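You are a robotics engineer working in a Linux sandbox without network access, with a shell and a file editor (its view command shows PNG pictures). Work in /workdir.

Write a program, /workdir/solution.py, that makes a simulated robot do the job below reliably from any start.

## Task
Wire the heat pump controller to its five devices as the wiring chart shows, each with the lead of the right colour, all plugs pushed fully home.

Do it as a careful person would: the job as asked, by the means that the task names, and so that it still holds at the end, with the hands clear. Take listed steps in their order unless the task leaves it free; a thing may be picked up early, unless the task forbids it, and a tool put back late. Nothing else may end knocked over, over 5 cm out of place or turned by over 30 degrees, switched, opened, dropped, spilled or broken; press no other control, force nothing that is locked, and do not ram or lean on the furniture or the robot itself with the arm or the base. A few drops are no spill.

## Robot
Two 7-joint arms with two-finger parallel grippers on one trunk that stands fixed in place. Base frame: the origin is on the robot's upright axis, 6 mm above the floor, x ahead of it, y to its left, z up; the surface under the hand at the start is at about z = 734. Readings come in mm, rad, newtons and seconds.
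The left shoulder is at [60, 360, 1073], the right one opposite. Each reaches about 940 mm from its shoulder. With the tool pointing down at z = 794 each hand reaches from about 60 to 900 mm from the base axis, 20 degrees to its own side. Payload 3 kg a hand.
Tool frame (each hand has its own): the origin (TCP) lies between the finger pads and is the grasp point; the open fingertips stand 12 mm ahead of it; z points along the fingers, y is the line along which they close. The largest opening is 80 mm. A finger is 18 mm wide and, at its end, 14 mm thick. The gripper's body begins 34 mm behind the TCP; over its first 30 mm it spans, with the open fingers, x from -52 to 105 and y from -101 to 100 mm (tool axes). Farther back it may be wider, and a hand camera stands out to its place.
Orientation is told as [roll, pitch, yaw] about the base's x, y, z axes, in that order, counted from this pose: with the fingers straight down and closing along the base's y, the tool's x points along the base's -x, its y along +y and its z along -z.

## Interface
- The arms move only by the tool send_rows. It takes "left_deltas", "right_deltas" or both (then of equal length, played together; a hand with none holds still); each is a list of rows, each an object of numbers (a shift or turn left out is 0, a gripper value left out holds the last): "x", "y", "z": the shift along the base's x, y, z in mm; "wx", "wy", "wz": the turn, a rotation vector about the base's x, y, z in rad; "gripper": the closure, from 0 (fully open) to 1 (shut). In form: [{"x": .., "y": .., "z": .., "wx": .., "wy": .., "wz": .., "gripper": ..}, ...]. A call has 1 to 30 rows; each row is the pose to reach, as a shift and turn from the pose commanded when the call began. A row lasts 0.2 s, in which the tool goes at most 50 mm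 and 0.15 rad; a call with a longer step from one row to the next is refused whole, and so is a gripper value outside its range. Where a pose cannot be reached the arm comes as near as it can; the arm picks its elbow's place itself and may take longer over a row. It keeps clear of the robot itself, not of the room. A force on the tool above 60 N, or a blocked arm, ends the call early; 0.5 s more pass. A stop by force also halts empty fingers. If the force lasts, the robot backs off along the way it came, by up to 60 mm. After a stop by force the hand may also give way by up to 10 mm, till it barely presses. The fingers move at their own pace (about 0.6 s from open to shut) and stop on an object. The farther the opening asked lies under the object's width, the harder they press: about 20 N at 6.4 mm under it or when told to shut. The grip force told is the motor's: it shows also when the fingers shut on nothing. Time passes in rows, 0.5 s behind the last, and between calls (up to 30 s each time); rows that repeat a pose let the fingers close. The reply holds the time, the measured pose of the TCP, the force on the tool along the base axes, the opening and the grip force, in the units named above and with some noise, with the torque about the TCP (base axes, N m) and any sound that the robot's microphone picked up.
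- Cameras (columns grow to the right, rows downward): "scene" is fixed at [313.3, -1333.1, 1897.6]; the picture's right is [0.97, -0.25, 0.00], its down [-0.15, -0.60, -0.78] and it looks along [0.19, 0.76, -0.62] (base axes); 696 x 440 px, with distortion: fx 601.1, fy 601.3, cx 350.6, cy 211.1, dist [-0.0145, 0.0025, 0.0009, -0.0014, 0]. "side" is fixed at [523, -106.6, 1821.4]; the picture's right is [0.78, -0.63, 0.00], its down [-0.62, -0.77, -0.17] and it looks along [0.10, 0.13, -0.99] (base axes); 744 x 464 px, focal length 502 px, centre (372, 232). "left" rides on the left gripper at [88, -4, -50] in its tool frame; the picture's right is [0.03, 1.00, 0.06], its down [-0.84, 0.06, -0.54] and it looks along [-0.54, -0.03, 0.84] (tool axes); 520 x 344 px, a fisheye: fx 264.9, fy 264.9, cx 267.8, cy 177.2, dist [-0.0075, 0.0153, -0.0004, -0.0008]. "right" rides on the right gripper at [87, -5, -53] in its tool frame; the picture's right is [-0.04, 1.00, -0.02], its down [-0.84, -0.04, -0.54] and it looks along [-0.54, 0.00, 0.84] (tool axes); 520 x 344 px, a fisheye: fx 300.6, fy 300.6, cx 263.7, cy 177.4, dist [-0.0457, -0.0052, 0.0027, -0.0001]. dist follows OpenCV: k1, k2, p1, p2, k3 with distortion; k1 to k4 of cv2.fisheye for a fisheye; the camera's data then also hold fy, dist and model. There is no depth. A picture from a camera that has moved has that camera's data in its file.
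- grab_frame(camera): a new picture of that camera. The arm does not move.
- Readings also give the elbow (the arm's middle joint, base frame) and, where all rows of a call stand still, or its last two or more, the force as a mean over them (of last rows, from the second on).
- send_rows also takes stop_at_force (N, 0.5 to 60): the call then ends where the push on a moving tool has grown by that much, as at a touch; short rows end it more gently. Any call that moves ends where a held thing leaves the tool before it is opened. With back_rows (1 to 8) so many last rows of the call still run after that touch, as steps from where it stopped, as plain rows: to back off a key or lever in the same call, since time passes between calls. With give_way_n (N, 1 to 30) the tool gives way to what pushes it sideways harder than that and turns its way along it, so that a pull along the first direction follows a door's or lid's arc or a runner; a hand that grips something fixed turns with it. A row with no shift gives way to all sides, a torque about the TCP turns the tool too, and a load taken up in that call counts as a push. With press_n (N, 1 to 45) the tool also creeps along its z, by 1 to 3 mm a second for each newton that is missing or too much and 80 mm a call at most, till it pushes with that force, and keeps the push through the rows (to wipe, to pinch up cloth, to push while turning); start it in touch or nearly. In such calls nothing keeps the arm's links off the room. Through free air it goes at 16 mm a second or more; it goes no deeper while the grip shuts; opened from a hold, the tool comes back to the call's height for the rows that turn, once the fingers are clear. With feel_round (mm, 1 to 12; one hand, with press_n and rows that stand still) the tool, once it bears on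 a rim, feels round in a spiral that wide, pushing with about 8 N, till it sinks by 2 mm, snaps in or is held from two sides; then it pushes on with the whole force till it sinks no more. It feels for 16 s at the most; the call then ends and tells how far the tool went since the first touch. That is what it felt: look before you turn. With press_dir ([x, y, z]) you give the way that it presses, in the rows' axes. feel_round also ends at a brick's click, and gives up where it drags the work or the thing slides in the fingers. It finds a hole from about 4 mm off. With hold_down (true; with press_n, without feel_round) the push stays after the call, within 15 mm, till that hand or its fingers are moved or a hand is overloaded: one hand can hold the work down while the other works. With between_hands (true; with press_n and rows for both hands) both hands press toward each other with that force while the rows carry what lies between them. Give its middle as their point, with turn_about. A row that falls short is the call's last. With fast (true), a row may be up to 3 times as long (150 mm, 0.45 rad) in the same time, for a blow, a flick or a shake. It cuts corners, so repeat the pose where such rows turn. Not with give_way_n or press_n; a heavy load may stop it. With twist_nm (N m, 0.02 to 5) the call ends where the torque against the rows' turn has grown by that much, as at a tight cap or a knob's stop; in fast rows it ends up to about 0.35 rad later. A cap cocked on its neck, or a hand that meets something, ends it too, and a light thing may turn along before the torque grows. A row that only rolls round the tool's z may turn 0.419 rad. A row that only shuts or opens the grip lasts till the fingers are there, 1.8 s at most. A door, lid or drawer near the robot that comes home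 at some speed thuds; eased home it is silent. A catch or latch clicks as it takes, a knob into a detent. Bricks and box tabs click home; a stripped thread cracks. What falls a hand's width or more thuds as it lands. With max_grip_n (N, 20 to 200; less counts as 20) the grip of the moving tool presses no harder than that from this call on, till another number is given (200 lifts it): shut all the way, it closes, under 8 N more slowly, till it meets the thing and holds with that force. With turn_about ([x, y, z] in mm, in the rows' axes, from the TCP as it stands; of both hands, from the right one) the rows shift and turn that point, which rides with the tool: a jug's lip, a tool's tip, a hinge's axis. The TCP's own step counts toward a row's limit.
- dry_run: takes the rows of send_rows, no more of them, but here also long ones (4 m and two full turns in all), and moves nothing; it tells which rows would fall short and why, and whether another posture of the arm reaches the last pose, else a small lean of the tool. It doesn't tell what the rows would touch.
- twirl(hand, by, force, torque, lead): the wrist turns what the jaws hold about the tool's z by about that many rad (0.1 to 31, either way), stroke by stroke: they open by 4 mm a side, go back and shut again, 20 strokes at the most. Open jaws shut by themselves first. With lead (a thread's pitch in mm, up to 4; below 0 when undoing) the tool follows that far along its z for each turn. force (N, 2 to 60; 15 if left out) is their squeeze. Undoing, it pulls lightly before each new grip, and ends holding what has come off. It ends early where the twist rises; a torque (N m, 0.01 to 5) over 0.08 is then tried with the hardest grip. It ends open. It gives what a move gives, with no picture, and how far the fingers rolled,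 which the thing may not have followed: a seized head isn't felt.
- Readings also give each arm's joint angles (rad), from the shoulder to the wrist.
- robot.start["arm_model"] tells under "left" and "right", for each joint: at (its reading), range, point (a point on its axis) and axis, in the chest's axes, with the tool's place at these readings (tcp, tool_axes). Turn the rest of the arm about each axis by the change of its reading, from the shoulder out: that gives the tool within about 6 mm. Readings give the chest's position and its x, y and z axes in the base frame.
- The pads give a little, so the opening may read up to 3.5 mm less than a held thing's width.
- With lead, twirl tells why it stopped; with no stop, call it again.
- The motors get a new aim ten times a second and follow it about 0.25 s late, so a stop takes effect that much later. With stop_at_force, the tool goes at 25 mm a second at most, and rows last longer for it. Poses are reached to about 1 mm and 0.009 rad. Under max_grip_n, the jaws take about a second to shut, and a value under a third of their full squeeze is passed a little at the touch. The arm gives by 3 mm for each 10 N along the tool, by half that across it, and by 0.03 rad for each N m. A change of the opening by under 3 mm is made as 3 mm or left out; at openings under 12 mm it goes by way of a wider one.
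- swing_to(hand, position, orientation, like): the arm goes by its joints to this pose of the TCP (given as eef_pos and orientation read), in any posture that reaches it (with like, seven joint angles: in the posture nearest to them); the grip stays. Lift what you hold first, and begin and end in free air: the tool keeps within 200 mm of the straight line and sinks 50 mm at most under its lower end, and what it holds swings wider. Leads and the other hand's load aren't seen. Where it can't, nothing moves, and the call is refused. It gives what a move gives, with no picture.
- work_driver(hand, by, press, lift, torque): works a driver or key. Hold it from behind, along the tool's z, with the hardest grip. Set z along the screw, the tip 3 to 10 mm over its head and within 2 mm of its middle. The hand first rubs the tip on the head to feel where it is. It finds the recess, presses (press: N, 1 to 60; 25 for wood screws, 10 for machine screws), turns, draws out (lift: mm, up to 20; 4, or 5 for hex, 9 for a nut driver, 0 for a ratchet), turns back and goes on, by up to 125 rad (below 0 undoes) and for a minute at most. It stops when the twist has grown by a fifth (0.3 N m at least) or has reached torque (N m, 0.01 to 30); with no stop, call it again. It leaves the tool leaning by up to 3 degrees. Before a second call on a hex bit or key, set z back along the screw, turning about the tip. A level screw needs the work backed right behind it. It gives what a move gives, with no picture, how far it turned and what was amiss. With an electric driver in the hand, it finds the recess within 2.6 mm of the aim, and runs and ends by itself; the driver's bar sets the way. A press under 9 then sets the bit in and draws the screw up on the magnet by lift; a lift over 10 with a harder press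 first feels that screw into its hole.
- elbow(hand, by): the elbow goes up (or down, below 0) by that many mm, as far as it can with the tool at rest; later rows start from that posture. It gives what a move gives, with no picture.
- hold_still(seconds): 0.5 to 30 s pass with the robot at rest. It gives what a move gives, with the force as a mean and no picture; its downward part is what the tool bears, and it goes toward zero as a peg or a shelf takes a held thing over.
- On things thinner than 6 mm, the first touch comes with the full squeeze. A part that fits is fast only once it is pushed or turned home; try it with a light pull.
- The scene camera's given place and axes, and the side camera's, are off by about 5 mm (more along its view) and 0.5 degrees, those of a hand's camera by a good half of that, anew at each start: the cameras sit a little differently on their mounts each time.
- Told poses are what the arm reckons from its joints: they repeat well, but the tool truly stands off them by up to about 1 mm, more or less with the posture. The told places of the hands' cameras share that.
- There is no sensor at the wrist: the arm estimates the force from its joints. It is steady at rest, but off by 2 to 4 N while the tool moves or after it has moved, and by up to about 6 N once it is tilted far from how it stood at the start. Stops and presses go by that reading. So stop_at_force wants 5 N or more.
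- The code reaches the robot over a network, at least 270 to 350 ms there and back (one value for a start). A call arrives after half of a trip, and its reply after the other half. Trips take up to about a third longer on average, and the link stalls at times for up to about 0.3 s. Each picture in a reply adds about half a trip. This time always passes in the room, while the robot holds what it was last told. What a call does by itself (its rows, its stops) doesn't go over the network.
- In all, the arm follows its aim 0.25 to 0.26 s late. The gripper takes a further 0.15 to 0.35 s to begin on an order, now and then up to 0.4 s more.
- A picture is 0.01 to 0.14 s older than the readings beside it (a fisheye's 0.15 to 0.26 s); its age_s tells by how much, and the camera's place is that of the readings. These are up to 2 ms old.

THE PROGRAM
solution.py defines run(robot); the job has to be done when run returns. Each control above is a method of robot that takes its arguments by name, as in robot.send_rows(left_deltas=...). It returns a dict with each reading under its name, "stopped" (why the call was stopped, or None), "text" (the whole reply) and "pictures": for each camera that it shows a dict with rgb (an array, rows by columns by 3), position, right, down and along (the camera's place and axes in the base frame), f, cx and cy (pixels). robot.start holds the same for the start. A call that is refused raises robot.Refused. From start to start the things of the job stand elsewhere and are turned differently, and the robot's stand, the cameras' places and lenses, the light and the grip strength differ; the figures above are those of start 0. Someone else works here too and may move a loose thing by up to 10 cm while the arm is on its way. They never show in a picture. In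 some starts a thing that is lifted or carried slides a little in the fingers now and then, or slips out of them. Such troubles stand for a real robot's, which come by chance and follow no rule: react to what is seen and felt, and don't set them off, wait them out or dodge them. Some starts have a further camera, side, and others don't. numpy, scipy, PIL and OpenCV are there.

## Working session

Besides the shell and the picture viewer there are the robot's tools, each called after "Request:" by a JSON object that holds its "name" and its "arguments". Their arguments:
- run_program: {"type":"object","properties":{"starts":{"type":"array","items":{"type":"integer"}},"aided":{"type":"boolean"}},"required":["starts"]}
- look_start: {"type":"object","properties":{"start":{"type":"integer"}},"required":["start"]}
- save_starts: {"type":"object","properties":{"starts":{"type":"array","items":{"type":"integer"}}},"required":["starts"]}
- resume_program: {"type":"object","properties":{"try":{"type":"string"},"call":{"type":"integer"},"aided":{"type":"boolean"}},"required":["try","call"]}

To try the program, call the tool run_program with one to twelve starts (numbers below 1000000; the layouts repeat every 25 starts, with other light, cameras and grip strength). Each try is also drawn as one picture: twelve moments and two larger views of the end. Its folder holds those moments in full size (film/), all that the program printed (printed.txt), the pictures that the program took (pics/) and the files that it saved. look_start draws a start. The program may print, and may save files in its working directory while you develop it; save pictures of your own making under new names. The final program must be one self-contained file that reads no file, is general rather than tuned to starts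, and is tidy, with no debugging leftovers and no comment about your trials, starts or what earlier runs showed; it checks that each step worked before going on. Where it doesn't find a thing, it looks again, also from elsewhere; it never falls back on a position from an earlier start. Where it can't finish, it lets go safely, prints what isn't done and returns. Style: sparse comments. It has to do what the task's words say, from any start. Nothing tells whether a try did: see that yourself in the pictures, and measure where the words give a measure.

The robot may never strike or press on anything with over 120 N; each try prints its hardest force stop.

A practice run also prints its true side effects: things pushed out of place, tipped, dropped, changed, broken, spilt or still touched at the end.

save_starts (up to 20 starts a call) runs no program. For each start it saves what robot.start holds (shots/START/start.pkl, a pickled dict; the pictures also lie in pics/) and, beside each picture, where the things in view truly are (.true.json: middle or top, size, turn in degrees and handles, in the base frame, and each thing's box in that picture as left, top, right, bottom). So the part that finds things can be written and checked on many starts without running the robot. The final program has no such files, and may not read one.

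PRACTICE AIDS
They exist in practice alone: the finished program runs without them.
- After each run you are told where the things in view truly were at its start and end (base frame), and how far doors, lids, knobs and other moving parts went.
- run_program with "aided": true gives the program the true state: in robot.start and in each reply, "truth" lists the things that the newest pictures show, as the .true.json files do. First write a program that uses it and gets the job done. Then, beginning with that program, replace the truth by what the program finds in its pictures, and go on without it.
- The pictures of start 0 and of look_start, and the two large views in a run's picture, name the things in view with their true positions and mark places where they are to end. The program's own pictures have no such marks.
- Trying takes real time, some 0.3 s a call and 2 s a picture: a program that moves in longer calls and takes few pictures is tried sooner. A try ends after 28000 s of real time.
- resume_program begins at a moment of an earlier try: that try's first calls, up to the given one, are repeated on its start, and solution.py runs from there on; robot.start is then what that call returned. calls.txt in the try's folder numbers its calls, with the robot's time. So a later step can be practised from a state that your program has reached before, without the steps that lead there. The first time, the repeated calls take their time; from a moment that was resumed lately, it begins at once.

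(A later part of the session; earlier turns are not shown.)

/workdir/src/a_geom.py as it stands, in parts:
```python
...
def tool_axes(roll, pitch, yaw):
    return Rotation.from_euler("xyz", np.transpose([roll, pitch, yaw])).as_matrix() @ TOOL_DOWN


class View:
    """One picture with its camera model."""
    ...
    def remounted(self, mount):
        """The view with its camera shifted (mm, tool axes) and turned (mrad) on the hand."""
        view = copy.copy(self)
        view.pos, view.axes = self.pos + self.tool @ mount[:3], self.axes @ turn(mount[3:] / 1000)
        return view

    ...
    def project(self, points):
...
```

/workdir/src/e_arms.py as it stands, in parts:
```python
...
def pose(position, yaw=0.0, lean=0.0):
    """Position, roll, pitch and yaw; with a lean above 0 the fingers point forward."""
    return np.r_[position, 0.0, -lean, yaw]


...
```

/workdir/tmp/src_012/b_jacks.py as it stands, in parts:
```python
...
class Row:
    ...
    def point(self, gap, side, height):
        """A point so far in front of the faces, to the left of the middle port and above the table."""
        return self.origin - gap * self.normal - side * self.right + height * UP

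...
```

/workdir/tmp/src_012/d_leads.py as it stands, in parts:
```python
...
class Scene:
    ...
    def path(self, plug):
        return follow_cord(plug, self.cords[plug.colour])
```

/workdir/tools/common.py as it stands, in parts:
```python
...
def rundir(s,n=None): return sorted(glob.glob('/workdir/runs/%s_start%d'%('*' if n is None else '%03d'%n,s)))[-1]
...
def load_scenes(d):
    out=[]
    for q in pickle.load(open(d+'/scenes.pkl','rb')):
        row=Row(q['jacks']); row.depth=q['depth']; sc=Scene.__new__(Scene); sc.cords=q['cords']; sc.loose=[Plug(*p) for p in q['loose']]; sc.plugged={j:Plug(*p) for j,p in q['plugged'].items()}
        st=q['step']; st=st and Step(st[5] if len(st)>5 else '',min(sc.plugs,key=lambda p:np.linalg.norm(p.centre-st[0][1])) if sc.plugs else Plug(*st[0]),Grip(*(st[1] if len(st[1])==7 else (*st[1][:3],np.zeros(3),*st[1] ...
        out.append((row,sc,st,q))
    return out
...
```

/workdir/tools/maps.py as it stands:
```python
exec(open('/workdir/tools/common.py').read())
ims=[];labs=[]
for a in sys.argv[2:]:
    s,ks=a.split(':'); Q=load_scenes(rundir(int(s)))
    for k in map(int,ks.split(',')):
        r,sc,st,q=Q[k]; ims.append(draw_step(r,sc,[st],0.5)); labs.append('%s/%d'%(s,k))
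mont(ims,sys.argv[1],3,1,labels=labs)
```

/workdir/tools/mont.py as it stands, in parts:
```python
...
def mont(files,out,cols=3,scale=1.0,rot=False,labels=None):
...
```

Request:
{"name": "run_program", "arguments": {"starts": [1,2,3,4,5,6,7,8,9,10,11,12], "aided": true}}

```text
start 1: the program ran to its end; ended at 721 s after 401 calls; force stops 1, the hardest at 85 N; side effects: none; picture: runs/013_start1/film.png
truly, at the start (base frame, mm): green lead middle [543.0, 405.0, 744.0]; green plug middle [549.0, 269.0, 748.0], turned -167.0 degrees; green plug middle [563.0, 275.0, 748.0], turned -167.0 degrees; red lead middle [630.0, 222.0, 744.0]; red plug middle [630.0, 86.0, 748.0], turned -170.0 degrees; red plug middle [674.0, 93.0, 748.0], turned -170.0 degrees; yellow lead middle [568.0, 70.0, 744.0]; yellow plug middle [540.0, -61.0, 748.0], turned -177.0 degrees; yellow plug middle [601.0, -67.0, 748.0], turned -167.0 degrees; blue lead middle [686.0, -136.0, 744.0]; blue plug middle [649.0, -5.0, 748.0], turned 7.0 degrees; blue plug middle [693.0, 0.0, 748.0], turned 7.0 degrees; white lead middle [590.0, -273.0, 744.0]; white plug middle [587.0, -128.0, 748.0], turned 3.0 degrees; white plug middle [623.0, -157.0, 748.0], turned 16.0 degrees; liquid receiver middle [944.0, 401.0, 821.0], turned -17.0 degrees
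truly, at the end (base frame, mm): green lead middle [665.0, -27.0, 771.0]; green plug middle [757.0, -183.0, 785.0], turned 94.0 degrees; green plug middle [735.0, 140.0, 785.0], turned -132.0 degrees; red lead middle [607.0, 229.0, 760.0]; red plug middle [731.0, 189.0, 785.0], turned -86.0 degrees; red plug middle [723.0, 296.0, 784.0], turned -85.0 degrees; yellow lead middle [650.0, -122.0, 762.0]; yellow plug middle [763.0, -273.0, 785.0], turned -86.0 degrees; yellow plug middle [741.0, 43.0, 785.0], turned -87.0 degrees; blue lead middle [635.0, 241.0, 773.0]; blue plug middle [738.0, 92.0, 785.0], turned -86.0 degrees; blue plug middle [716.0, 405.0, 785.0], turned -85.0 degrees; white lead middle [630.0, -41.0, 763.0]; white plug middle [744.0, -6.0, 786.0], turned -86.0 degrees; white plug middle [750.0, -98.0, 786.0], turned -87.0 degrees

start 2: the program ran to its end; ended at 715 s after 395 calls; force stops 0; side effects: none; picture: runs/013_start2/film.png
truly, at the start (base frame, mm): green lead middle [652.0, 210.0, 746.0]; green plug middle [585.0, 92.0, 750.0], turned 158.0 degrees; green plug middle [653.0, 71.0, 750.0], turned 180.0 degrees; red lead middle [668.0, -1.0, 746.0]; red plug middle [662.0, -134.0, 750.0], turned 167.0 degrees; red plug middle [734.0, -121.0, 750.0], turned -146.0 degrees; yellow lead middle [613.0, -56.0, 746.0]; yellow plug middle [597.0, -187.0, 750.0], turned -179.0 degrees; yellow plug middle [614.0, -180.0, 750.0], turned 171.0 degrees; blue lead middle [710.0, -342.0, 746.0]; blue plug middle [689.0, -232.0, 750.0], turned -23.0 degrees; blue plug middle [710.0, -195.0, 750.0], turned 22.0 degrees; white lead middle [600.0, -512.0, 746.0]; white plug middle [544.0, -384.0, 750.0], turned 15.0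 degrees; white plug middle [619.0, -376.0, 750.0], turned 11.0 degrees
truly, at the end (base frame, mm): green lead middle [671.0, -257.0, 763.0]; green plug middle [756.0, -428.0, 785.0], turned -97.0 degrees; green plug middle [787.0, -108.0, 785.0], turned -95.0 degrees; red lead middle [676.0, 1.0, 759.0]; red plug middle [802.0, 50.0, 785.0], turned -95.0 degrees; red plug middle [791.0, -62.0, 785.0], turned -96.0 degrees; yellow lead middle [659.0, -349.0, 767.0]; yellow plug middle [747.0, -518.0, 785.0], turned -96.0 degrees; yellow plug middle [778.0, -201.0, 784.0], turned -95.0 degrees; blue lead middle [716.0, 9.0, 777.0]; blue plug middle [782.0, -154.0, 785.0], turned -96.0 degrees; blue plug middle [812.0, 159.0, 785.0], turned -94.0 degrees; white lead middle [645.0, -290.0, 759.0]; white plug middle [764.0, -343.0, 785.0], turned -96.0 degrees; white plug middle [773.0, -247.0, 784.0], turned -95.0 degrees

start 3: the program ran to its end; ended at 977 s after 494 calls; force stops 0; side effects: none; picture: runs/013_start3/film.png
truly, at the start (base frame, mm): green lead middle [601.0, 308.0, 735.0]; green plug middle [622.0, 170.0, 740.0], turned -152.0 degrees; green plug middle [696.0, 205.0, 740.0], turned -136.0 degrees; red lead middle [755.0, 161.0, 735.0]; red plug middle [704.0, 44.0, 740.0], turned -178.0 degrees; red plug middle [736.0, 22.0, 740.0], turned 164.0 degrees; yellow lead middle [668.0, -78.0, 739.0]; yellow plug middle [690.0, -185.0, 740.0], turned 165.0 degrees; yellow plug middle [732.0, -196.0, 740.0], turned 165.0 degrees; blue lead middle [642.0, -164.0, 736.0]; blue plug middle [668.0, -30.0, 740.0], turned -20.0 degrees; blue plug middle [709.0, -45.0, 740.0], turned -20.0 degrees; white lead middle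 [579.0, -291.0, 735.0]; white plug middle [585.0, -154.0, 740.0], turned -12.0 degrees; white plug middle [628.0, -163.0, 740.0], turned -12.0 degrees
truly, at the end (base frame, mm): green lead middle [661.0, -80.0, 756.0]; green plug middle [743.0, -255.0, 776.0], turned -98.0 degrees; green plug middle [777.0, 67.0, 777.0], turned -96.0 degrees; red lead middle [672.0, 165.0, 749.0]; red plug middle [793.0, 222.0, 777.0], turned -95.0 degrees; red plug middle [781.0, 116.0, 777.0], turned -97.0 degrees; yellow lead middle [673.0, -191.0, 759.0]; yellow plug middle [767.0, -31.0, 777.0], turned -95.0 degrees; yellow plug middle [734.0, -345.0, 777.0], turned -95.0 degrees; blue lead middle [698.0, 168.0, 757.0]; blue plug middle [804.0, 332.0, 777.0], turned -95.0 degrees; blue plug middle [772.0, 18.0, 777.0], turned -96.0 degrees; white lead middle [635.0, -124.0, 747.0]; white plug middle [752.0, -171.0, 776.0], turned -96.0 degrees; white plug middle [762.0, -79.0, 777.0], turned -96.0 degrees

start 4: the program ran to its end; ended at 844 s after 444 calls; force stops 0; side effects: none; picture: runs/013_start4/film.png
truly, at the start (base frame, mm): green lead middle [576.0, 329.0, 746.0]; green plug middle [583.0, 187.0, 750.0], turned -165.0 degrees; green plug middle [612.0, 208.0, 750.0], turned 177.0 degrees; red lead middle [752.0, 141.0, 746.0]; red plug middle [710.0, 39.0, 750.0], turned 173.0 degrees; red plug middle [734.0, 3.0, 751.0], turned 112.0 degrees; yellow lead middle [645.0, 2.0, 746.0]; yellow plug middle [581.0, -108.0, 750.0], turned 131.0 degrees; yellow plug middle [663.0, -139.0, 750.0], turned 174.0 degrees; blue lead middle [724.0, -270.0, 746.0]; blue plug middle [685.0, -150.0, 750.0], turned 0.0 degrees; blue plug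 middle [735.0, -125.0, 750.0], turned 7.0 degrees; white lead middle [632.0, -395.0, 747.0]; white plug middle [612.0, -272.0, 750.0], turned 26.0 degrees; white plug middle [643.0, -259.0, 751.0], turned -11.0 degrees
truly, at the end (base frame, mm): green lead middle [699.0, -115.0, 772.0]; green plug middle [782.0, 48.0, 786.0], turned -89.0 degrees; green plug middle [788.0, -274.0, 786.0], turned -89.0 degrees; red lead middle [678.0, 106.0, 764.0]; red plug middle [781.0, 95.0, 785.0], turned -89.0 degrees; red plug middle [779.0, 205.0, 786.0], turned -86.0 degrees; yellow lead middle [715.0, -212.0, 765.0]; yellow plug middle [790.0, -364.0, 786.0], turned -90.0 degrees; yellow plug middle [784.0, -45.0, 785.0], turned -90.0 degrees; blue lead middle [712.0, 132.0, 773.0]; blue plug middle [783.0, 2.0, 785.0], turned -91.0 degrees; blue plug middle [777.0, 315.0, 786.0], turned -87.0 degrees; white lead middle [705.0, -74.0, 771.0]; white plug middle [787.0, -188.0, 786.0], turned -90.0 degrees; white plug middle [785.0, -92.0, 786.0], turned -89.0 degrees

start 5: the program ran to its end; ended at 896 s after 460 calls; force stops 0; side effects: none; picture: runs/013_start5/film.png
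truly, at the start (base frame, mm): green lead middle [681.0, 317.0, 743.0]; green plug middle [626.0, 220.0, 748.0], turned 176.0 degrees; green plug middle [569.0, 229.0, 748.0], turned 139.0 degrees; red lead middle [700.0, 124.0, 743.0]; red plug middle [709.0, -24.0, 748.0], turned 155.0 degrees; red plug middle [703.0, 33.0, 748.0], turned 146.0 degrees; yellow lead middle [581.0, 43.0, 743.0]; yellow plug middle [581.0, -94.0, 748.0], turned 179.0 degrees; yellow plug middle [632.0, -83.0, 748.0], turned -163.0 degrees; blue lead middle [752.0, -220.0, 743.0]; blue plug middle [704.0, -118.0, 748.0], turned 21.0 degrees; blue plug middle [718.0, -74.0, 748.0], turned 34.0 degrees; white lead middle [717.0, -401.0, 743.0]; white plug middle [638.0, -291.0, 748.0], turned 59.0 degrees; white plug middle [689.0, -273.0, 748.0], turned 6.0 degrees
truly, at the end (base frame, mm): green lead middle [681.0, -104.0, 761.0]; green plug middle [788.0, -262.0, 785.0], turned -88.0 degrees; green plug middle [774.0, 61.0, 784.0], turned -88.0 degrees; red lead middle [700.0, 102.0, 763.0]; red plug middle [767.0, 217.0, 785.0], turned -87.0 degrees; red plug middle [772.0, 111.0, 785.0], turned -87.0 degrees; yellow lead middle [681.0, -196.0, 767.0]; yellow plug middle [792.0, -352.0, 785.0], turned -88.0 degrees; yellow plug middle [778.0, -37.0, 784.0], turned -88.0 degrees; blue lead middle [681.0, 149.0, 777.0]; blue plug middle [763.0, 327.0, 785.0], turned 93.0 degrees; blue plug middle [776.0, 12.0, 784.0], turned 93.0 degrees; white lead middle [700.0, -73.0, 770.0]; white plug middle [784.0, -177.0, 784.0], turned -90.0 degrees; white plug middle [781.0, -86.0, 785.0], turned -87.0 degrees

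start 6: the program ran to its end; ended at 795 s after 421 calls; force stops 0; side effects: none; picture: runs/013_start6/film.png
truly, at the start (base frame, mm): green lead middle [659.0, 252.0, 746.0]; green plug middle [546.0, 187.0, 750.0], turned 128.0 degrees; green plug middle [589.0, 124.0, 750.0], turned 134.0 degrees; red lead middle [719.0, 113.0, 746.0]; red plug middle [654.0, -8.0, 750.0], turned 160.0 degrees; red plug middle [718.0, -25.0, 750.0], turned 172.0 degrees; yellow lead middle [559.0, 25.0, 746.0]; yellow plug middle [605.0, -103.0, 750.0], turned -151.0 degrees; yellow plug middle [643.0, -82.0, 750.0], turned -151.0 degrees; blue lead middle [706.0, -299.0, 746.0]; blue plug middle [743.0, -163.0, 750.0], turned -29.0 degrees; blue plug middle [761.0, -186.0, 750.0], turned -34.0 degrees; white lead middle [691.0, -345.0, 747.0]; white plug middle [569.0, -307.0, 750.0], turned 37.0 degrees; white plug middle [626.0, -201.0, 750.0], turned 46.0 degrees; spray can middle [951.0, 253.0, 843.0], turned 67.0 degrees
truly, at the end (base frame, mm): green lead middle [672.0, -207.0, 771.0]; green plug middle [759.0, -32.0, 786.0], turned -88.0 degrees; green plug middle [764.0, -355.0, 787.0], turned -89.0 degrees; red lead middle [635.0, 72.0, 761.0]; red plug middle [757.0, 125.0, 786.0], turned -89.0 degrees; red plug middle [758.0, 17.0, 786.0], turned -90.0 degrees; yellow lead middle [690.0, -260.0, 771.0]; yellow plug middle [761.0, -128.0, 786.0], turned -89.0 degrees; yellow plug middle [765.0, -444.0, 787.0], turned -92.0 degrees; blue lead middle [654.0, 73.0, 768.0]; blue plug middle [755.0, 235.0, 786.0], turned -88.0 degrees; blue plug middle [760.0, -80.0, 787.0], turned -89.0 degrees; white lead middle [640.0, -229.0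, 757.0]; white plug middle [763.0, -270.0, 786.0], turned -89.0 degrees; white plug middle [761.0, -176.0, 786.0], turned -89.0 degrees

start 7: the program ran to its end; ended at 694 s after 379 calls; force stops 1, the hardest at 60 N; side effects: none; picture: runs/013_start7/film.png
truly, at the start (base frame, mm): green lead middle [655.0, 324.0, 733.0]; green plug middle [591.0, 224.0, 737.0], turned 173.0 degrees; green plug middle [626.0, 180.0, 737.0], turned -175.0 degrees; red lead middle [724.0, 202.0, 733.0]; red plug middle [635.0, 78.0, 737.0], turned 147.0 degrees; red plug middle [745.0, 79.0, 737.0], turned 135.0 degrees; yellow lead middle [561.0, 39.0, 732.0]; yellow plug middle [567.0, -98.0, 737.0], turned -168.0 degrees; yellow plug middle [636.0, -75.0, 737.0], turned -136.0 degrees; blue lead middle [733.0, -145.0, 733.0]; blue plug middle [681.0, -22.0, 737.0], turned 24.0 degrees; blue plug middle [735.0, -8.0, 737.0], turned 27.0 degrees; white lead middle [543.0, -411.0, 731.0]; white plug middle [543.0, -258.0, 737.0], turned -21.0 degrees; white plug middle [594.0, -312.0, 737.0], turned 21.0 degrees
truly, at the end (base frame, mm): green lead middle [680.0, -124.0, 759.0]; green plug middle [776.0, 29.0, 774.0], turned -93.0 degrees; green plug middle [759.0, -294.0, 774.0], turned -93.0 degrees; red lead middle [659.0, 130.0, 749.0]; red plug middle [784.0, 185.0, 773.0], turned -92.0 degrees; red plug middle [779.0, 78.0, 774.0], turned -93.0 degrees; yellow lead middle [659.0, -220.0, 752.0]; yellow plug middle [754.0, -384.0, 774.0], turned -94.0 degrees; yellow plug middle [771.0, -68.0, 774.0], turned -93.0 degrees; blue lead middle [679.0, 146.0, 754.0]; blue plug middle [790.0, 295.0, 774.0], turned -92.0 degrees;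 blue plug middle [773.0, -19.0, 774.0], turned -93.0 degrees; white lead middle [725.0, -322.0, 767.0]; white plug middle [763.0, -209.0, 774.0], turned -92.0 degrees; white plug middle [717.0, -301.0, 745.0], turned 76.0 degrees

start 8: the program ran to its end; ended at 842 s after 434 calls; force stops 0; side effects: none; picture: runs/013_start8/film.png
truly, at the start (base frame, mm): green lead middle [664.0, 385.0, 746.0]; green plug middle [599.0, 275.0, 750.0], turned 160.0 degrees; green plug middle [609.0, 258.0, 750.0], turned 144.0 degrees; red lead middle [782.0, 160.0, 777.0]; red plug middle [705.0, 64.0, 750.0], turned 144.0 degrees; red plug middle [740.0, 38.0, 750.0], turned 144.0 degrees; yellow lead middle [671.0, 149.0, 746.0]; yellow plug middle [626.0, 20.0, 750.0], turned 156.0 degrees; yellow plug middle [647.0, 20.0, 750.0], turned 164.0 degrees; blue lead middle [720.0, -215.0, 747.0]; blue plug middle [691.0, -109.0, 750.0], turned -31.0 degrees; blue plug middle [739.0, -63.0, 750.0], turned 4.0 degrees; white lead middle [657.0, -227.0, 746.0]; white plug middle [608.0, -89.0, 750.0], turned 7.0 degrees; white plug middle [632.0, -114.0, 750.0], turned 32.0 degrees
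truly, at the end (base frame, mm): green lead middle [678.0, -108.0, 774.0]; green plug middle [777.0, -273.0, 786.0], turned -91.0 degrees; green plug middle [784.0, 49.0, 786.0], turned -91.0 degrees; red lead middle [669.0, 159.0, 762.0]; red plug middle [787.0, 207.0, 786.0], turned -91.0 degrees; red plug middle [785.0, 96.0, 786.0], turned -90.0 degrees; yellow lead middle [703.0, -206.0, 769.0]; yellow plug middle [782.0, -46.0, 786.0], turned -91.0 degrees; yellow plug middle [775.0, -363.0, 786.0], turned -91.0 degrees; blue lead middle [694.0, 157.0, 773.0]; blue plug middle [783.0, 2.0, 786.0], turned -92.0 degrees; blue plug middle [789.0, 317.0, 785.0], turned -90.0 degrees; white lead middle [654.0, -135.0, 766.0]; white plug middle [779.0, -188.0, 786.0], turned 86.0 degrees; white plug middle [781.0, -93.0, 786.0], turned -91.0 degrees

start 9: the program ran to its end; ended at 672 s after 357 calls; force stops 0; side effects: none; picture: runs/013_start9/film.png
truly, at the start (base frame, mm): green lead middle [656.0, 370.0, 746.0]; green plug middle [617.0, 288.0, 751.0], turned -172.0 degrees; green plug middle [597.0, 224.0, 751.0], turned 148.0 degrees; red lead middle [710.0, 263.0, 746.0]; red plug middle [631.0, 152.0, 751.0], turned 136.0 degrees; red plug middle [711.0, 129.0, 751.0], turned -160.0 degrees; yellow lead middle [570.0, 64.0, 746.0]; yellow plug middle [596.0, -78.0, 751.0], turned -162.0 degrees; yellow plug middle [621.0, -49.0, 751.0], turned -169.0 degrees; blue lead middle [711.0, -217.0, 746.0]; blue plug middle [678.0, -80.0, 751.0], turned -4.0 degrees; blue plug middle [723.0, -96.0, 751.0], turned 38.0 degrees; white lead middle [607.0, -310.0, 746.0]; white plug middle [585.0, -177.0, 751.0], turned 7.0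 degrees; white plug middle [634.0, -177.0, 751.0], turned -18.0 degrees
truly, at the end (base frame, mm): green lead middle [699.0, -66.0, 777.0]; green plug middle [773.0, 101.0, 787.0], turned -86.0 degrees; green plug middle [789.0, -221.0, 787.0], turned -87.0 degrees; red lead middle [639.0, 195.0, 761.0]; red plug middle [771.0, 149.0, 787.0], turned -87.0 degrees; red plug middle [766.0, 259.0, 787.0], turned -87.0 degrees; yellow lead middle [701.0, -156.0, 770.0]; yellow plug middle [778.0, 6.0, 787.0], turned -87.0 degrees; yellow plug middle [793.0, -311.0, 788.0], turned -87.0 degrees; blue lead middle [677.0, 208.0, 772.0]; blue plug middle [776.0, 54.0, 787.0], turned -88.0 degrees; blue plug middle [760.0, 368.0, 787.0], turned -86.0 degrees; white lead middle [654.0, -97.0, 758.0]; white plug middle [780.0, -41.0, 786.0], turned -87.0 degrees; white plug middle [785.0, -136.0, 787.0], turned -87.0 degrees; poe oil bottle middle [858.0, -510.0, 854.0], turned 117.0 degrees

start 10: the program ran to its end; ended at 863 s after 439 calls; force stops 1, the hardest at 70 N; side effects: none; picture: runs/013_start10/film.png
truly, at the start (base frame, mm): green lead middle [599.0, 341.0, 736.0]; green plug middle [576.0, 214.0, 740.0], turned -165.0 degrees; green plug middle [658.0, 203.0, 740.0], turned -165.0 degrees; red lead middle [663.0, 234.0, 735.0]; red plug middle [726.0, 99.0, 740.0], turned -136.0 degrees; red plug middle [718.0, 139.0, 740.0], turned -177.0 degrees; yellow lead middle [622.0, 104.0, 735.0]; yellow plug middle [584.0, 43.0, 740.0], turned 178.0 degrees; yellow plug middle [581.0, -41.0, 740.0], turned 166.0 degrees; blue lead middle [602.0, -200.0, 736.0]; blue plug middle [636.0, -52.0, 740.0], turned -22.0 degrees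; blue plug middle [679.0, -109.0, 740.0], turned -8.0 degrees; white lead middle [561.0, -278.0, 735.0]; white plug middle [578.0, -119.0, 740.0], turned -34.0 degrees; white plug middle [628.0, -194.0, 740.0], turned -3.0 degrees
truly, at the end (base frame, mm): green lead middle [711.0, -89.0, 790.0]; green plug middle [766.0, 56.0, 777.0], turned -89.0 degrees; green plug middle [769.0, -268.0, 777.0], turned 89.0 degrees; red lead middle [705.0, 68.0, 793.0]; red plug middle [765.0, 105.0, 777.0], turned -87.0 degrees; red plug middle [764.0, 211.0, 777.0], turned -86.0 degrees; yellow lead middle [732.0, -170.0, 784.0]; yellow plug middle [770.0, -357.0, 777.0], turned -92.0 degrees; yellow plug middle [767.0, -43.0, 777.0], turned -89.0 degrees; blue lead middle [710.0, 114.0, 794.0]; blue plug middle [763.0, 321.0, 777.0], turned -86.0 degrees; blue plug middle [766.0, 7.0, 777.0], turned -89.0 degrees; white lead middle [650.0, -143.0, 771.0]; white plug middle [768.0, -183.0, 777.0], turned -89.0 degrees; white plug middle [755.0, -158.0, 747.0], turned -55.0 degrees

start 11: the program ran to its end; ended at 1577 s after 833 calls; force stops 0; side effects: none; picture: runs/013_start11/film.png
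truly, at the start (base frame, mm): green lead middle [714.0, 332.0, 736.0]; green plug middle [607.0, 255.0, 739.0], turned 112.0 degrees; green plug middle [618.0, 242.0, 740.0], turned 127.0 degrees; red lead middle [777.0, 209.0, 763.0]; red plug middle [663.0, 137.0, 739.0], turned 136.0 degrees; red plug middle [706.0, 118.0, 739.0], turned 129.0 degrees; yellow lead middle [546.0, 94.0, 733.0]; yellow plug middle [590.0, -44.0, 739.0], turned -154.0 degrees; yellow plug middle [634.0, 1.0, 739.0], turned -158.0 degrees; blue lead middle [790.0, -245.0, 778.0]; blue plug middle [741.0, -178.0, 739.0], turned 23.0 degrees; blue plug middle [761.0, -94.0, 739.0], turned 12.0 degrees; white lead middle [672.0, -295.0, 736.0]; white plug middle [655.0, -177.0, 740.0], turned 8.0 degrees; white plug middle [640.0, -158.0, 739.0], turned -6.0 degrees
truly, at the end (base frame, mm): green lead middle [543.0, 613.0, 735.0]; green plug middle [653.0, 540.0, 743.0], turned -145.0 degrees; green plug middle [661.0, 560.0, 740.0], turned -106.0 degrees; red lead middle [656.0, 177.0, 749.0]; red plug middle [768.0, 227.0, 776.0], turned -88.0 degrees; red plug middle [771.0, 120.0, 775.0], turned -91.0 degrees; yellow lead middle [687.0, -186.0, 760.0]; yellow plug middle [776.0, -28.0, 777.0], turned -87.0 degrees; yellow plug middle [787.0, -342.0, 776.0], turned -90.0 degrees; blue lead middle [666.0, 167.0, 759.0]; blue plug middle [775.0, 22.0, 776.0], turned 92.0 degrees; blue plug middle [764.0, 336.0, 776.0], turned -87.0 degrees; white lead middle [662.0, -114.0, 757.0]; white plug middle [782.0, -168.0, 776.0], turned -88.0 degrees; white plug middle [778.0, -77.0, 776.0], turned -86.0 degrees

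start 12: the program ran to its end; ended at 688 s after 373 calls; force stops 0; side effects: none; picture: runs/013_start12/film.png
truly, at the start (base frame, mm): green lead middle [612.0, 460.0, 738.0]; green plug middle [572.0, 329.0, 742.0], turned -164.0 degrees; green plug middle [664.0, 326.0, 742.0], turned -177.0 degrees; red lead middle [753.0, 261.0, 738.0]; red plug middle [692.0, 136.0, 742.0], turned 163.0 degrees; red plug middle [754.0, 125.0, 742.0], turned 159.0 degrees; yellow lead middle [625.0, 166.0, 738.0]; yellow plug middle [580.0, 37.0, 742.0], turned 170.0 degrees; yellow plug middle [624.0, 30.0, 742.0], turned 170.0 degrees; blue lead middle [726.0, -95.0, 738.0]; blue plug middle [645.0, 14.0, 742.0], turned 30.0 degrees; blue plug middle [737.0, 51.0, 742.0], turned 22.0 degrees; white lead middle [528.0, -167.0, 736.0]; white plug middle [560.0, -27.0, 742.0], turned -22.0 degrees; white plug middle [648.0, -90.0, 742.0], turned -48.0 degrees
truly, at the end (base frame, mm): green lead middle [678.0, -56.0, 772.0]; green plug middle [767.0, 106.0, 779.0], turned -92.0 degrees; green plug middle [751.0, -217.0, 779.0], turned -93.0 degrees; red lead middle [650.0, 214.0, 753.0]; red plug middle [774.0, 262.0, 778.0], turned -92.0 degrees; red plug middle [769.0, 154.0, 779.0], turned -93.0 degrees; yellow lead middle [651.0, -143.0, 758.0]; yellow plug middle [747.0, -307.0, 779.0], turned -93.0 degrees; yellow plug middle [761.0, 10.0, 780.0], turned -93.0 degrees; blue lead middle [670.0, 224.0, 759.0]; blue plug middle [779.0, 372.0, 779.0], turned -91.0 degrees; blue plug middle [764.0, 58.0, 778.0], turned -93.0 degrees; white lead middle [628.0, -80.0, 751.0]; white plug middle [760.0, -38.0, 779.0], turned -93.0 degrees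; white plug middle [755.0, -132.0, 779.0], turned -92.0 degrees
```

```bash
cd /workdir; tools/brief.sh 13 7 10 11 | cut -c1-140; tools/brief.sh 13 1 2 3 4 5 6 8 9 12 | grep -E '==|<|push|haul' | cut -c1-140; grep -h straightened runs/013_*/out.txt | head -4
```

```text
== runs/013_start7
0 @38 0+10 w(233,-256,6,73) R plug 7 c0.3/0.3 o24 w13.3 n5 0.7:26*
1 @64 1+9 y(218,-85,6,-75) R plug 9 c0.5/0.5 o24 w13.3 n5 2.3:23*
2 @90 2+8 g(210,238,7,-93) L plug 3 c0.4/0.4 o24 w13.3 n5 2.0:22*
3 @117 3+7 r(156,94,7,-116) L plug 1 c2.7/2.7 o24 w13.3 n8 6.8:27*
4 @145 4+6 r(55,102,7,-65) L plug 2 c1.9/1.9 o33 <stopped> <touched early> <FAILED>
5 @160 4+6 r(55,102,7,-65) L lay_ L86 c-0.0/2.3 o13 w2.5
6 @178 4+6 r(136,56,7,-89) L plug 2 c0.6/0.6 o28 w13.3 n5 1.8:25*
7 @204 5+5 b(105,-12,7,119) R lay_ L-44 c0.8/2.8 o30 w2.5
8 @222 5+5 b(128,58,8,102) L plug 0 c1.1/1.1 o33 w13.3 n5 2.6:22*
9 @266 6+3 b(47,9,15,-34) L lay_ L86 c0.1/2.7 o13 w2.5
10 @284 6+4 b(132,68,8,-43) R plug 4 c0.5/0.5 o24 w13.3 n4 0.8:17*
11 @308 7+3 y(128,-101,7,84) R plug 5 c0.4/0.4 o24 w13.3 n5 0.9:26*
12 @334 8+2 g(155,159,8,106) L lay_ L74 c0.1/2.7 o13 w2.5
13 @352 8+2 g(174,84,8,137) R plug 8 c1.3/1.3 o24 w13.3 n5 1.7:25*
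14 @378 9+1
== runs/013_start10
0 @38 0+10 w(208,-128,9,55) R plug 7 c0.7/0.7 o24 w13.8 <missed> n4 0.9:24*
1 @65 1+9 g(205,213,7,-76) L plug 3 c0.4/0.4 o24 w13.8 n6 2.4:32*
2 @92 2+8 y(199,-41,8,-105) L plug 5 c0.9/0.9 o24 w13.6 n5 0.9:22*
3 @118 3+7 y(216,20,8,-143) R plug 9 c2.2/2.6 o24 w13.6 <missed> n5 -0.2:31*
4 @147 4+6 r(60,139,7,-85) L lay_ L98 c0.6/3.2 o30 w3.0
5 @165 4+6 r(108,244,7,-33) L plug 1 c0.3/0.3 o24 w13.6 n5 1.4:23*
6 @190 5+5 r(60,102,8,-32) L plug 2 c0.8/0.8 o33 w13.6 n5 1.6:22*
7 @215 6+4 b(97,-117,7,67) R plug 4 c1.2/1.2 o39 w13.8 n5 0.1:25*
8 @240 7+3 b(163,-43,8,45) R lay_ L74 c0.1/2.5 o13 w3.0
9 @259 7+3 b(115,154,11,77) L plug 0 c0.9/0.9 o24 w13.8 n4 -0.1:19*
10 @284 8+2 g(187,125,7,100) R plug 8 c1.3/1.3 o33 w13.6 <stopped> <FAILED>
11 @303 8+2 g(136,123,13,91) R plug 8 c3.1/3.1 o33e18 w13.8 n5 0.6:29*
12 @347 9+0 w(20,-190,45,0) R haul L-188 c2.0/5.4 o20 w3.0
13 @375 9+0 w(20,-190,45,0) R haul L-284 c0.4/0.9 o13 w3.0
14 @403 9+0 w(20,-190,45,0) R haul L260 c0.3/1.5 o20 w2.5
15 @422 9+1 w(38,-177,23,-31) R lay_ L74 c0.8/3.2 o13e32 w0.0 <FAILED>
16 @438 9+1
== runs/013_start11
0 @38 0+10 y(204,-54,7,-66) R plug 5 c0.5/0.5 o24 w13.3 n6 0.5:36*
1 @65 1+9 r(120,123,7,-134) L plug 1 c0.5/0.5 o24 w13.3 n5 0.1:29*
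2 @91 2+8 r(84,122,8,-39) L plug 2 c0.6/0.6 o33 w13.7 n5 0.1:26*
3 @116 3+7 w(141,-199,8,96) R lay_ L38 c1.2/3.1 o13 w2.5
4 @134 3+7 w(118,-218,8,114) R lay_ L38 c2.6/4.5 o20e18 w2.2
5 @152 3+7 w(205,-151,8,143) R plug 6 c0.5/0.5 o24 w13.3 n18 -1.2:32*
6 @195 4+6 b(59,-186,7,96) R lay_ L62 c2.3/4.6 o51 w2.2
7 @214 4+6 b(145,-250,7,120) R plug 4 c0.8/0.8 o28 w13.3 n4 1.3:18*
8 @239 5+5 y(71,36,7,29) R plug 9 c0.7/0.7 o28 w13.7 n5 0.6:24*
9 @274 6+4 b(63,-219,7,-77) R lay_ L74 c0.7/3.7 o20 w2.9
10 @292 6+4 b(142,-111,7,-61) L plug 0 c0.5/0.5 o24 w13.3 n4 -0.4:20*
11 @317 7+3 w(61,-50,7,74) R lay_ L74 c1.0/3.3 o20e32 <FAILED>
12 @330 7+3 w(61,-50,7,74) R lay_ L74 c2.5/4.8 o20e32 w0.0 <FAILED>
13 @346 7+3 g(171,241,7,-159) L lay_ L-50 c2.7/4.9 o13e32 w3.2
14 @364 7+3 g(152,303,9,-132) L lay_ L-50 c2.3/4.6 o13 w3.2
15 @382 7+3 g(155,364,9,-118) L lay_ L-44 c1.9/3.7 o13 w3.2
16 @400 7+3 g(152,323,10,-133) L lay_ L-44 c2.1/4.1 o20 w3.2
17 @418 7+3 g(130,384,8,-104) L lay_ L-44 c1.9/3.7 o13 w3.2
18 @437 7+3 g(152,323,10,-139) L lay_ L-62 c2.2/4.5 o20 w3.2
19 @455 7+3 g(132,383,8,-103) L lay_ L-62 c1.9/4.0 o13 w3.2
20 @473 7+3 g(149,298,10,-134) L lay_ L-38 c2.0/3.9 o13 w3.2
21 @491 7+3 w(41,-48,7,51) R lay_ L74 c3.0/5.6 o13e32 <FAILED>
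22 @504 7+3 g(132,363,8,-106) L lay_ L-38 c1.9/3.6 o13 w3.2
23 @522 7+3 g(152,300,10,-142) L lay_ L38 c2.8/4.6 o13 w3.2
24 @540 7+3 g(132,363,8,-105) L lay_ L38 c2.7/4.4 o13 w3.2
25 @558 7+3 g(134,293,9,-104) L lay_ L-50 c2.8/5.2 o20 w3.2
26 @576 7+3 g(112,341,9,-78) L lay_ L38 c2.7/4.7 o13 w3.2
27 @594 7+3 g(133,385,8,-79) L lay_ L38 c1.9/3.7 o13 w3.2
28 @612 7+3 g(111,428,10,-79) L lay_ L38 c1.9/3.7 o13 w3.2
29 @630 7+3 w(41,-48,7,51) R lay_ L74 c2.5/5.0 o20e32 w0.0 <FAILED>
30 @646 7+3 w(36,-71,8,47) R lay_ L38 c5.3/7.7 o30e32 w0.0 <FAILED>
31 @662 7+3 w(25,-58,7,39) R lay_ L62 c0.8/2.9 o13e32 w4.7
32 @680 7+3 w(136,15,7,66) R plug 7 c0.5/0.5 o24 w13.3 n4 1.5:13*
33 @705 8+2 g(133,341,8,-79) L lay_ L38 c2.0/3.8 o13 w3.2
34 @723 8+2 g(111,384,9,-78) L lay_ L38 c2.7/4.6 o13 w3.2
35 @741 8+2 g(132,429,9,-78) L lay_ L38 c1.9/3.7 o13 w3.2
36 @760 8+2 g(133,341,8,-77) L lay_ L-38 c2.7/4.5 o13 w3.2
37 @778 8+2 g(111,384,9,-77) L lay_ L62 c2.6/4.8 o13 w3.2
38 @796 8+2 g(132,428,9,-77) L lay_ L62 c1.9/4.0 o13 w3.2
39 @814 8+2 g(109,476,9,-48) L lay_ L38 c1.8/3.7 o13 w3.2
== runs/013_start1
11 @317 9+1 y(186,-139,7,87) R plug 5 c0.5/0.5 o24 w12.9 <stopped> <FAILED>
12 @336 9+1 y(141,-147,7,88) R plug 5 c0.5/0.5 o24 w12.9 <FAILED>
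== runs/013_start2
== runs/013_start3
0 @38 0+10 r(86,24,7,-82) L plug 2 c1.7/1.7 o47 w14.4 <missed> n10 -2.8:47 <FAILED>
2 @96 1+9 r(30,107,8,-2) L lay_ L44 c0.5/2.5 o13e18 w0.0 <FAILED>
3 @112 1+9 r(24,114,8,35) L lay_ L62 c0.8/2.9 o13e32 w0.0 <FAILED>
6 @171 2+8 w(47,-160,7,37) R plug 6 c2.5/2.5 o47e18 w6.3 <FAILED>
12 @297 5+5 r(20,126,8,34) L lay_ L-44 c1.7/3.6 o13e18 w0.0 <FAILED>
== runs/013_start4
11 @277 5+5 b(157,96,10,109) L plug 0 c1.6/2.0 o33 w12.7 <missed> n4 2.1:22*
15 @383 9+1 g(74,154,7,24) L lay_ L32 c1.8/3.9 o13e32 w0.0 <FAILED>
== runs/013_start5
12 @323 7+3 b(87,-145,10,-34) R lay_ L74 c0.5/2.8 o20 w3.1 <FAILED>
== runs/013_start6
10 @323 8+1 g(20,48,44,0) R haul L356 c0.0/0.0 o13 w2.1 <FAILED>
== runs/013_start8
5 @146 2+8 r(54,37,7,-48) L plug 2 c1.1/1.1 o39 w12.7 n24 -0.2:48 <missed> n8 0.4:38*
== runs/013_start9
0 @38 0+10 w(216,-226,7,95) R plug 6 c0.4/0.4 o24 w13.1 <missed> <stopped> n6 0.1:37*
== runs/013_start12
[66 22s]   straightened right [-0.356, -0.328, 0.068, 2.506, 0.031, 0.96, -0.311] None
[338 49s]   straightened left [0.168, -0.36, -0.436, 2.501, -0.182, 0.976, -0.138] None
[420 82s]   straightened right [-0.353, -0.328, 0.066, 2.508, 0.023, 0.956, -0.304] None
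[743 125s]   straightened right [-0.356, -0.326, 0.07, 2.505, 0.028, 0.963, -0.309] None
```

```bash
cd /workdir && python3 tools/maps.py tmp/a.png 7:4,14 10:10,12,16 11:12,20,35 1:11 3:2,12 4:15 && sed -n '/STEP 11/,/STEP 13/p' runs/013_start1/out.txt | grep -v jackfit | cut -c1-200; python3 tools/trace.py 13 1 R yellow 318 326; python3 tools/trace.py 13 7 L red 146 151;  python3 tools/trace.py 13 10 R green 288 293
```

```text
[317 48s] STEP 11 t=567 in 9 loose 1 yellow at gap 186 side -139 h 7 hd 87 rise 0.00 right plug_in 5 cost 0.5/0.5 open 24 lean 0.18
[319 48s]   pre-grasp score 1.21 [ 0. -1.  0.]
[321 48s]   down [ 0.29 -0.31 -0.24  0.   -0.    0.  ] [-0.2  0.4  2.4] 24.3
[322 48s]   gripped 12.9
      [323] ['stopped in row 11 (right hand): the force on the tool passed its limit at 85 N (the readings are from after th']
[327 48s]   FAILED
[336 49s] options yP0.5/0.7
[336 49s] STEP 12 t=604 in 9 loose 1 yellow at gap 141 side -147 h 7 hd 88 rise 0.00 right plug_in 5 cost 0.5/0.5 open 24 lean 0.18
[338 49s]   straightened left [0.168, -0.36, -0.436, 2.501, -0.182, 0.976, -0.138] None
[339 49s]   pre-grasp score 1.21 [ 0. -2.  0.]
[341 49s]   down [ 0.56  0.2  -0.14  0.   -0.   -0.  ] [-0.4 -1.2  1.7] 24.3
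[342 49s]   gripped 12.9
[347 49s]   FAILED
[356 50s] options yL74:2.7/2.7
[356 50s] STEP 13 t=642 in 9 loose 1 yellow at gap 101 side -106 h 13 hd 56 rise -0.26 right lay_down L74 cost 0.1/2.7 open 13 lean -0.00
-- 1 yellow
318 tcp 186 -142 115 y87 w 24.3 F2 | 187 -135 7 y87 t0 | 15 -366 44 y0 t0 
320 tcp 187 -142 45 y87 w 24.3 F2 | 187 -135 7 y87 t0 | 15 -366 44 y0 t0 
321 tcp 186 -142 14 y87 w 24.3 F2 | 187 -135 7 y87 t0 | 15 -366 44 y0 t0 
322 tcp 186 -142 14 y87 w 12.9 F2 | 186 -135 7 y87 t0 | 15 -366 44 y0 t0 
323 tcp 171 -148 191 y86 w 12.9 F17 | 170 -141 184 y85 t-3 | 15 -366 44 y0 t0 
324 tcp 126 -147 53 y86 w 12.9 F2 | 126 -140 45 y86 t-3 | 15 -366 44 y0 t0 
325 tcp 126 -148 20 y86 w 12.9 F3 | 126 -140 13 y86 t-3 | 15 -366 44 y0 t0 
326 tcp 126 -148 21 y86 w 25.8 F3 | 131 -144 8 y84 t1 | 15 -366 44 y0 t0 
-- 7 red
146 tcp 57 100 114 y-42 w 32.5 F2 | 53 98 7 y-68 t0 | 16 205 43 y0 t4 
148 tcp 57 100 44 y-42 w 32.5 F1 | 53 98 7 y-68 t0 | 16 205 43 y0 t4 
149 tcp 56 100 43 y-42 w 32.5 F2 | 53 98 7 y-68 t0 | 16 205 43 y0 t4 
150 tcp 57 100 43 y-42 w 38.8 F2 | 53 98 7 y-68 t0 | 16 205 43 y0 t4 
151 tcp 116 100 190 y-42 w 38.8 F2 | 53 98 7 y-68 t0 | 16 205 43 y0 t4 
-- 10 green
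288 tcp 188 125 21 y78 w 33.6 F12 | 194 130 8 y100 t0 | 15 50 45 y0 t0 
289 tcp 187 125 15 y78 w 13.6 F1 | 186 133 8 y77 t0 | 15 50 45 y0 t0 
290 tcp 166 115 203 y77 w 13.6 F14 | 165 124 195 y76 t1 | 15 50 45 y0 t0 
291 tcp 127 117 54 y77 w 13.6 F1 | 125 125 46 y76 t1 | 15 50 45 y0 t0 
292 tcp 124 116 21 y77 w 13.6 F3 | 122 124 14 y76 t1 | 15 50 45 y0 t0 
293 tcp 124 116 20 y77 w 25.5 F3 | 127 126 12 y-84 t5 | 15 50 45 y0 t0 
```

View /workdir/tmp/a.png

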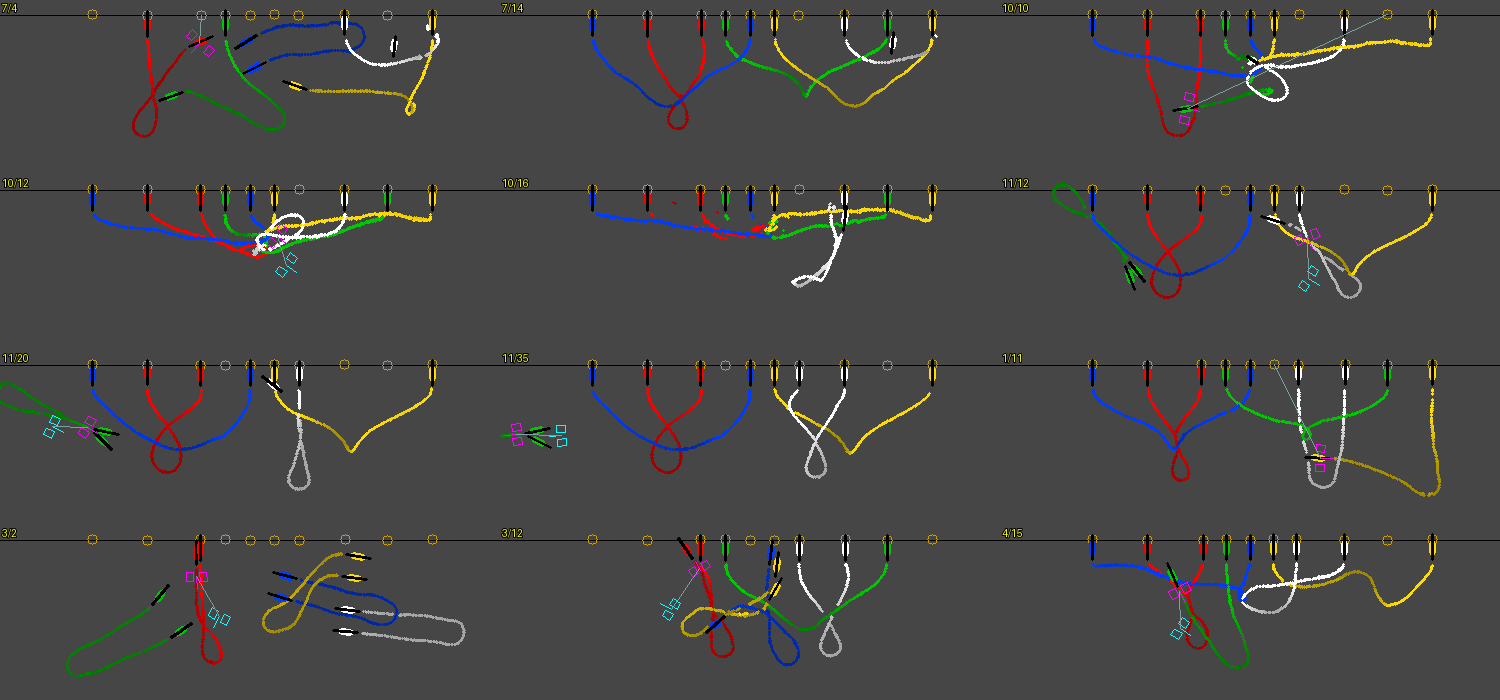

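```bash
cd /workdir && tools/brief.sh 13 | grep -E 'o[0-9]+e' | awk '{f=($0~/FAILED/)?"F":"ok"; print $6,f}' | sort | uniq -c; cat > tools/pregrasp.py <<'E'
# pregrasp.py S:k,k ... : the pre-grasp picture with the planned point, path and fingers
exec(open('/workdir/tools/common.py').read())
def frames(d,wanted):
    f=open(d+'/log.pkl','rb'); out={}; k=0
    while k<=max(wanted):
        try: name,kw,r=pickle.load(f)
        except Exception: break
        if k in wanted and name=='grab_frame':
            p=r['pictures'][kw['camera']]; p['rgb']=cv2.imdecode(p['rgb'],1); out[k]=(kw['camera'],p,last)
        if name!='grab_frame': last=r
        k+=1
    return out
def as_view(fr,q):
    h,p,r=fr; v=View(p); v.hand=h; v.tool=tool_axes(*r[h+'_orientation']); v.tcp=np.array(r[h+'_eef_pos']); v.opening=r[h+'_grip_width']; return v.remounted(q['mounts'][h])
if __name__=='__main__' and sys.argv[0].endswith('pregrasp.py'):
  ims=[];labs=[]
  for a in sys.argv[1:]:
    s,ks=a.split(':'); d=rundir(int(s)); Q=load_scenes(d); ks=list(map(int,ks.split(',')))
    F=frames(d,{Q[k][3]['n']+j for k in ks for j in range(1,6)})
    for k in ks:
        row,sc,st,q=Q[k]; v=as_view(F[min(j for j in F if j>q['n'])],q)
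        c=v.project(st.grip.point); Z=2.4; M=np.float32([[Z,0,190-Z*c[0]],[0,Z,190-Z*c[1]]]); im=cv2.warpAffine(v.rgb,M,(380,380))
        P=lambda p:tuple(np.int32(v.project(p)@M[:,:2].T+M[:,2]))
        for p in sc.path(st.plug): cv2.circle(im,P(p),1,(255,0,255),-1)
        cv2.circle(im,P(st.grip.point),4,(0,255,255),1); R=tool_axes(*st.grip.pose[3:]); w=st.grip.opening/2
        for e,col in ((0*st.grip.entry,(0,255,255)),(st.grip.entry,(255,160,0))):
            for sg in (1,-1): cv2.polylines(im,[np.int32([P(st.grip.pose[:3]+e+R@[x,sg*y,12]) for x,y in ((-9,w),(9,w),(9,w+14),(-9,w+14))])],True,col)
        ims.append(im); labs.append('%s/%d h%.0f'%(s,k,st.grip.point[2]-row.table))
  mont(ims,'/workdir/tmp/a.png',4,1,labels=labs)
E
python3 tools/pregrasp.py 3:2,3,12 4:15 11:12,29,30 10:15
```

```text
     10 lay_ F
     12 lay_ ok
      1 plug F
      4 plug ok
```

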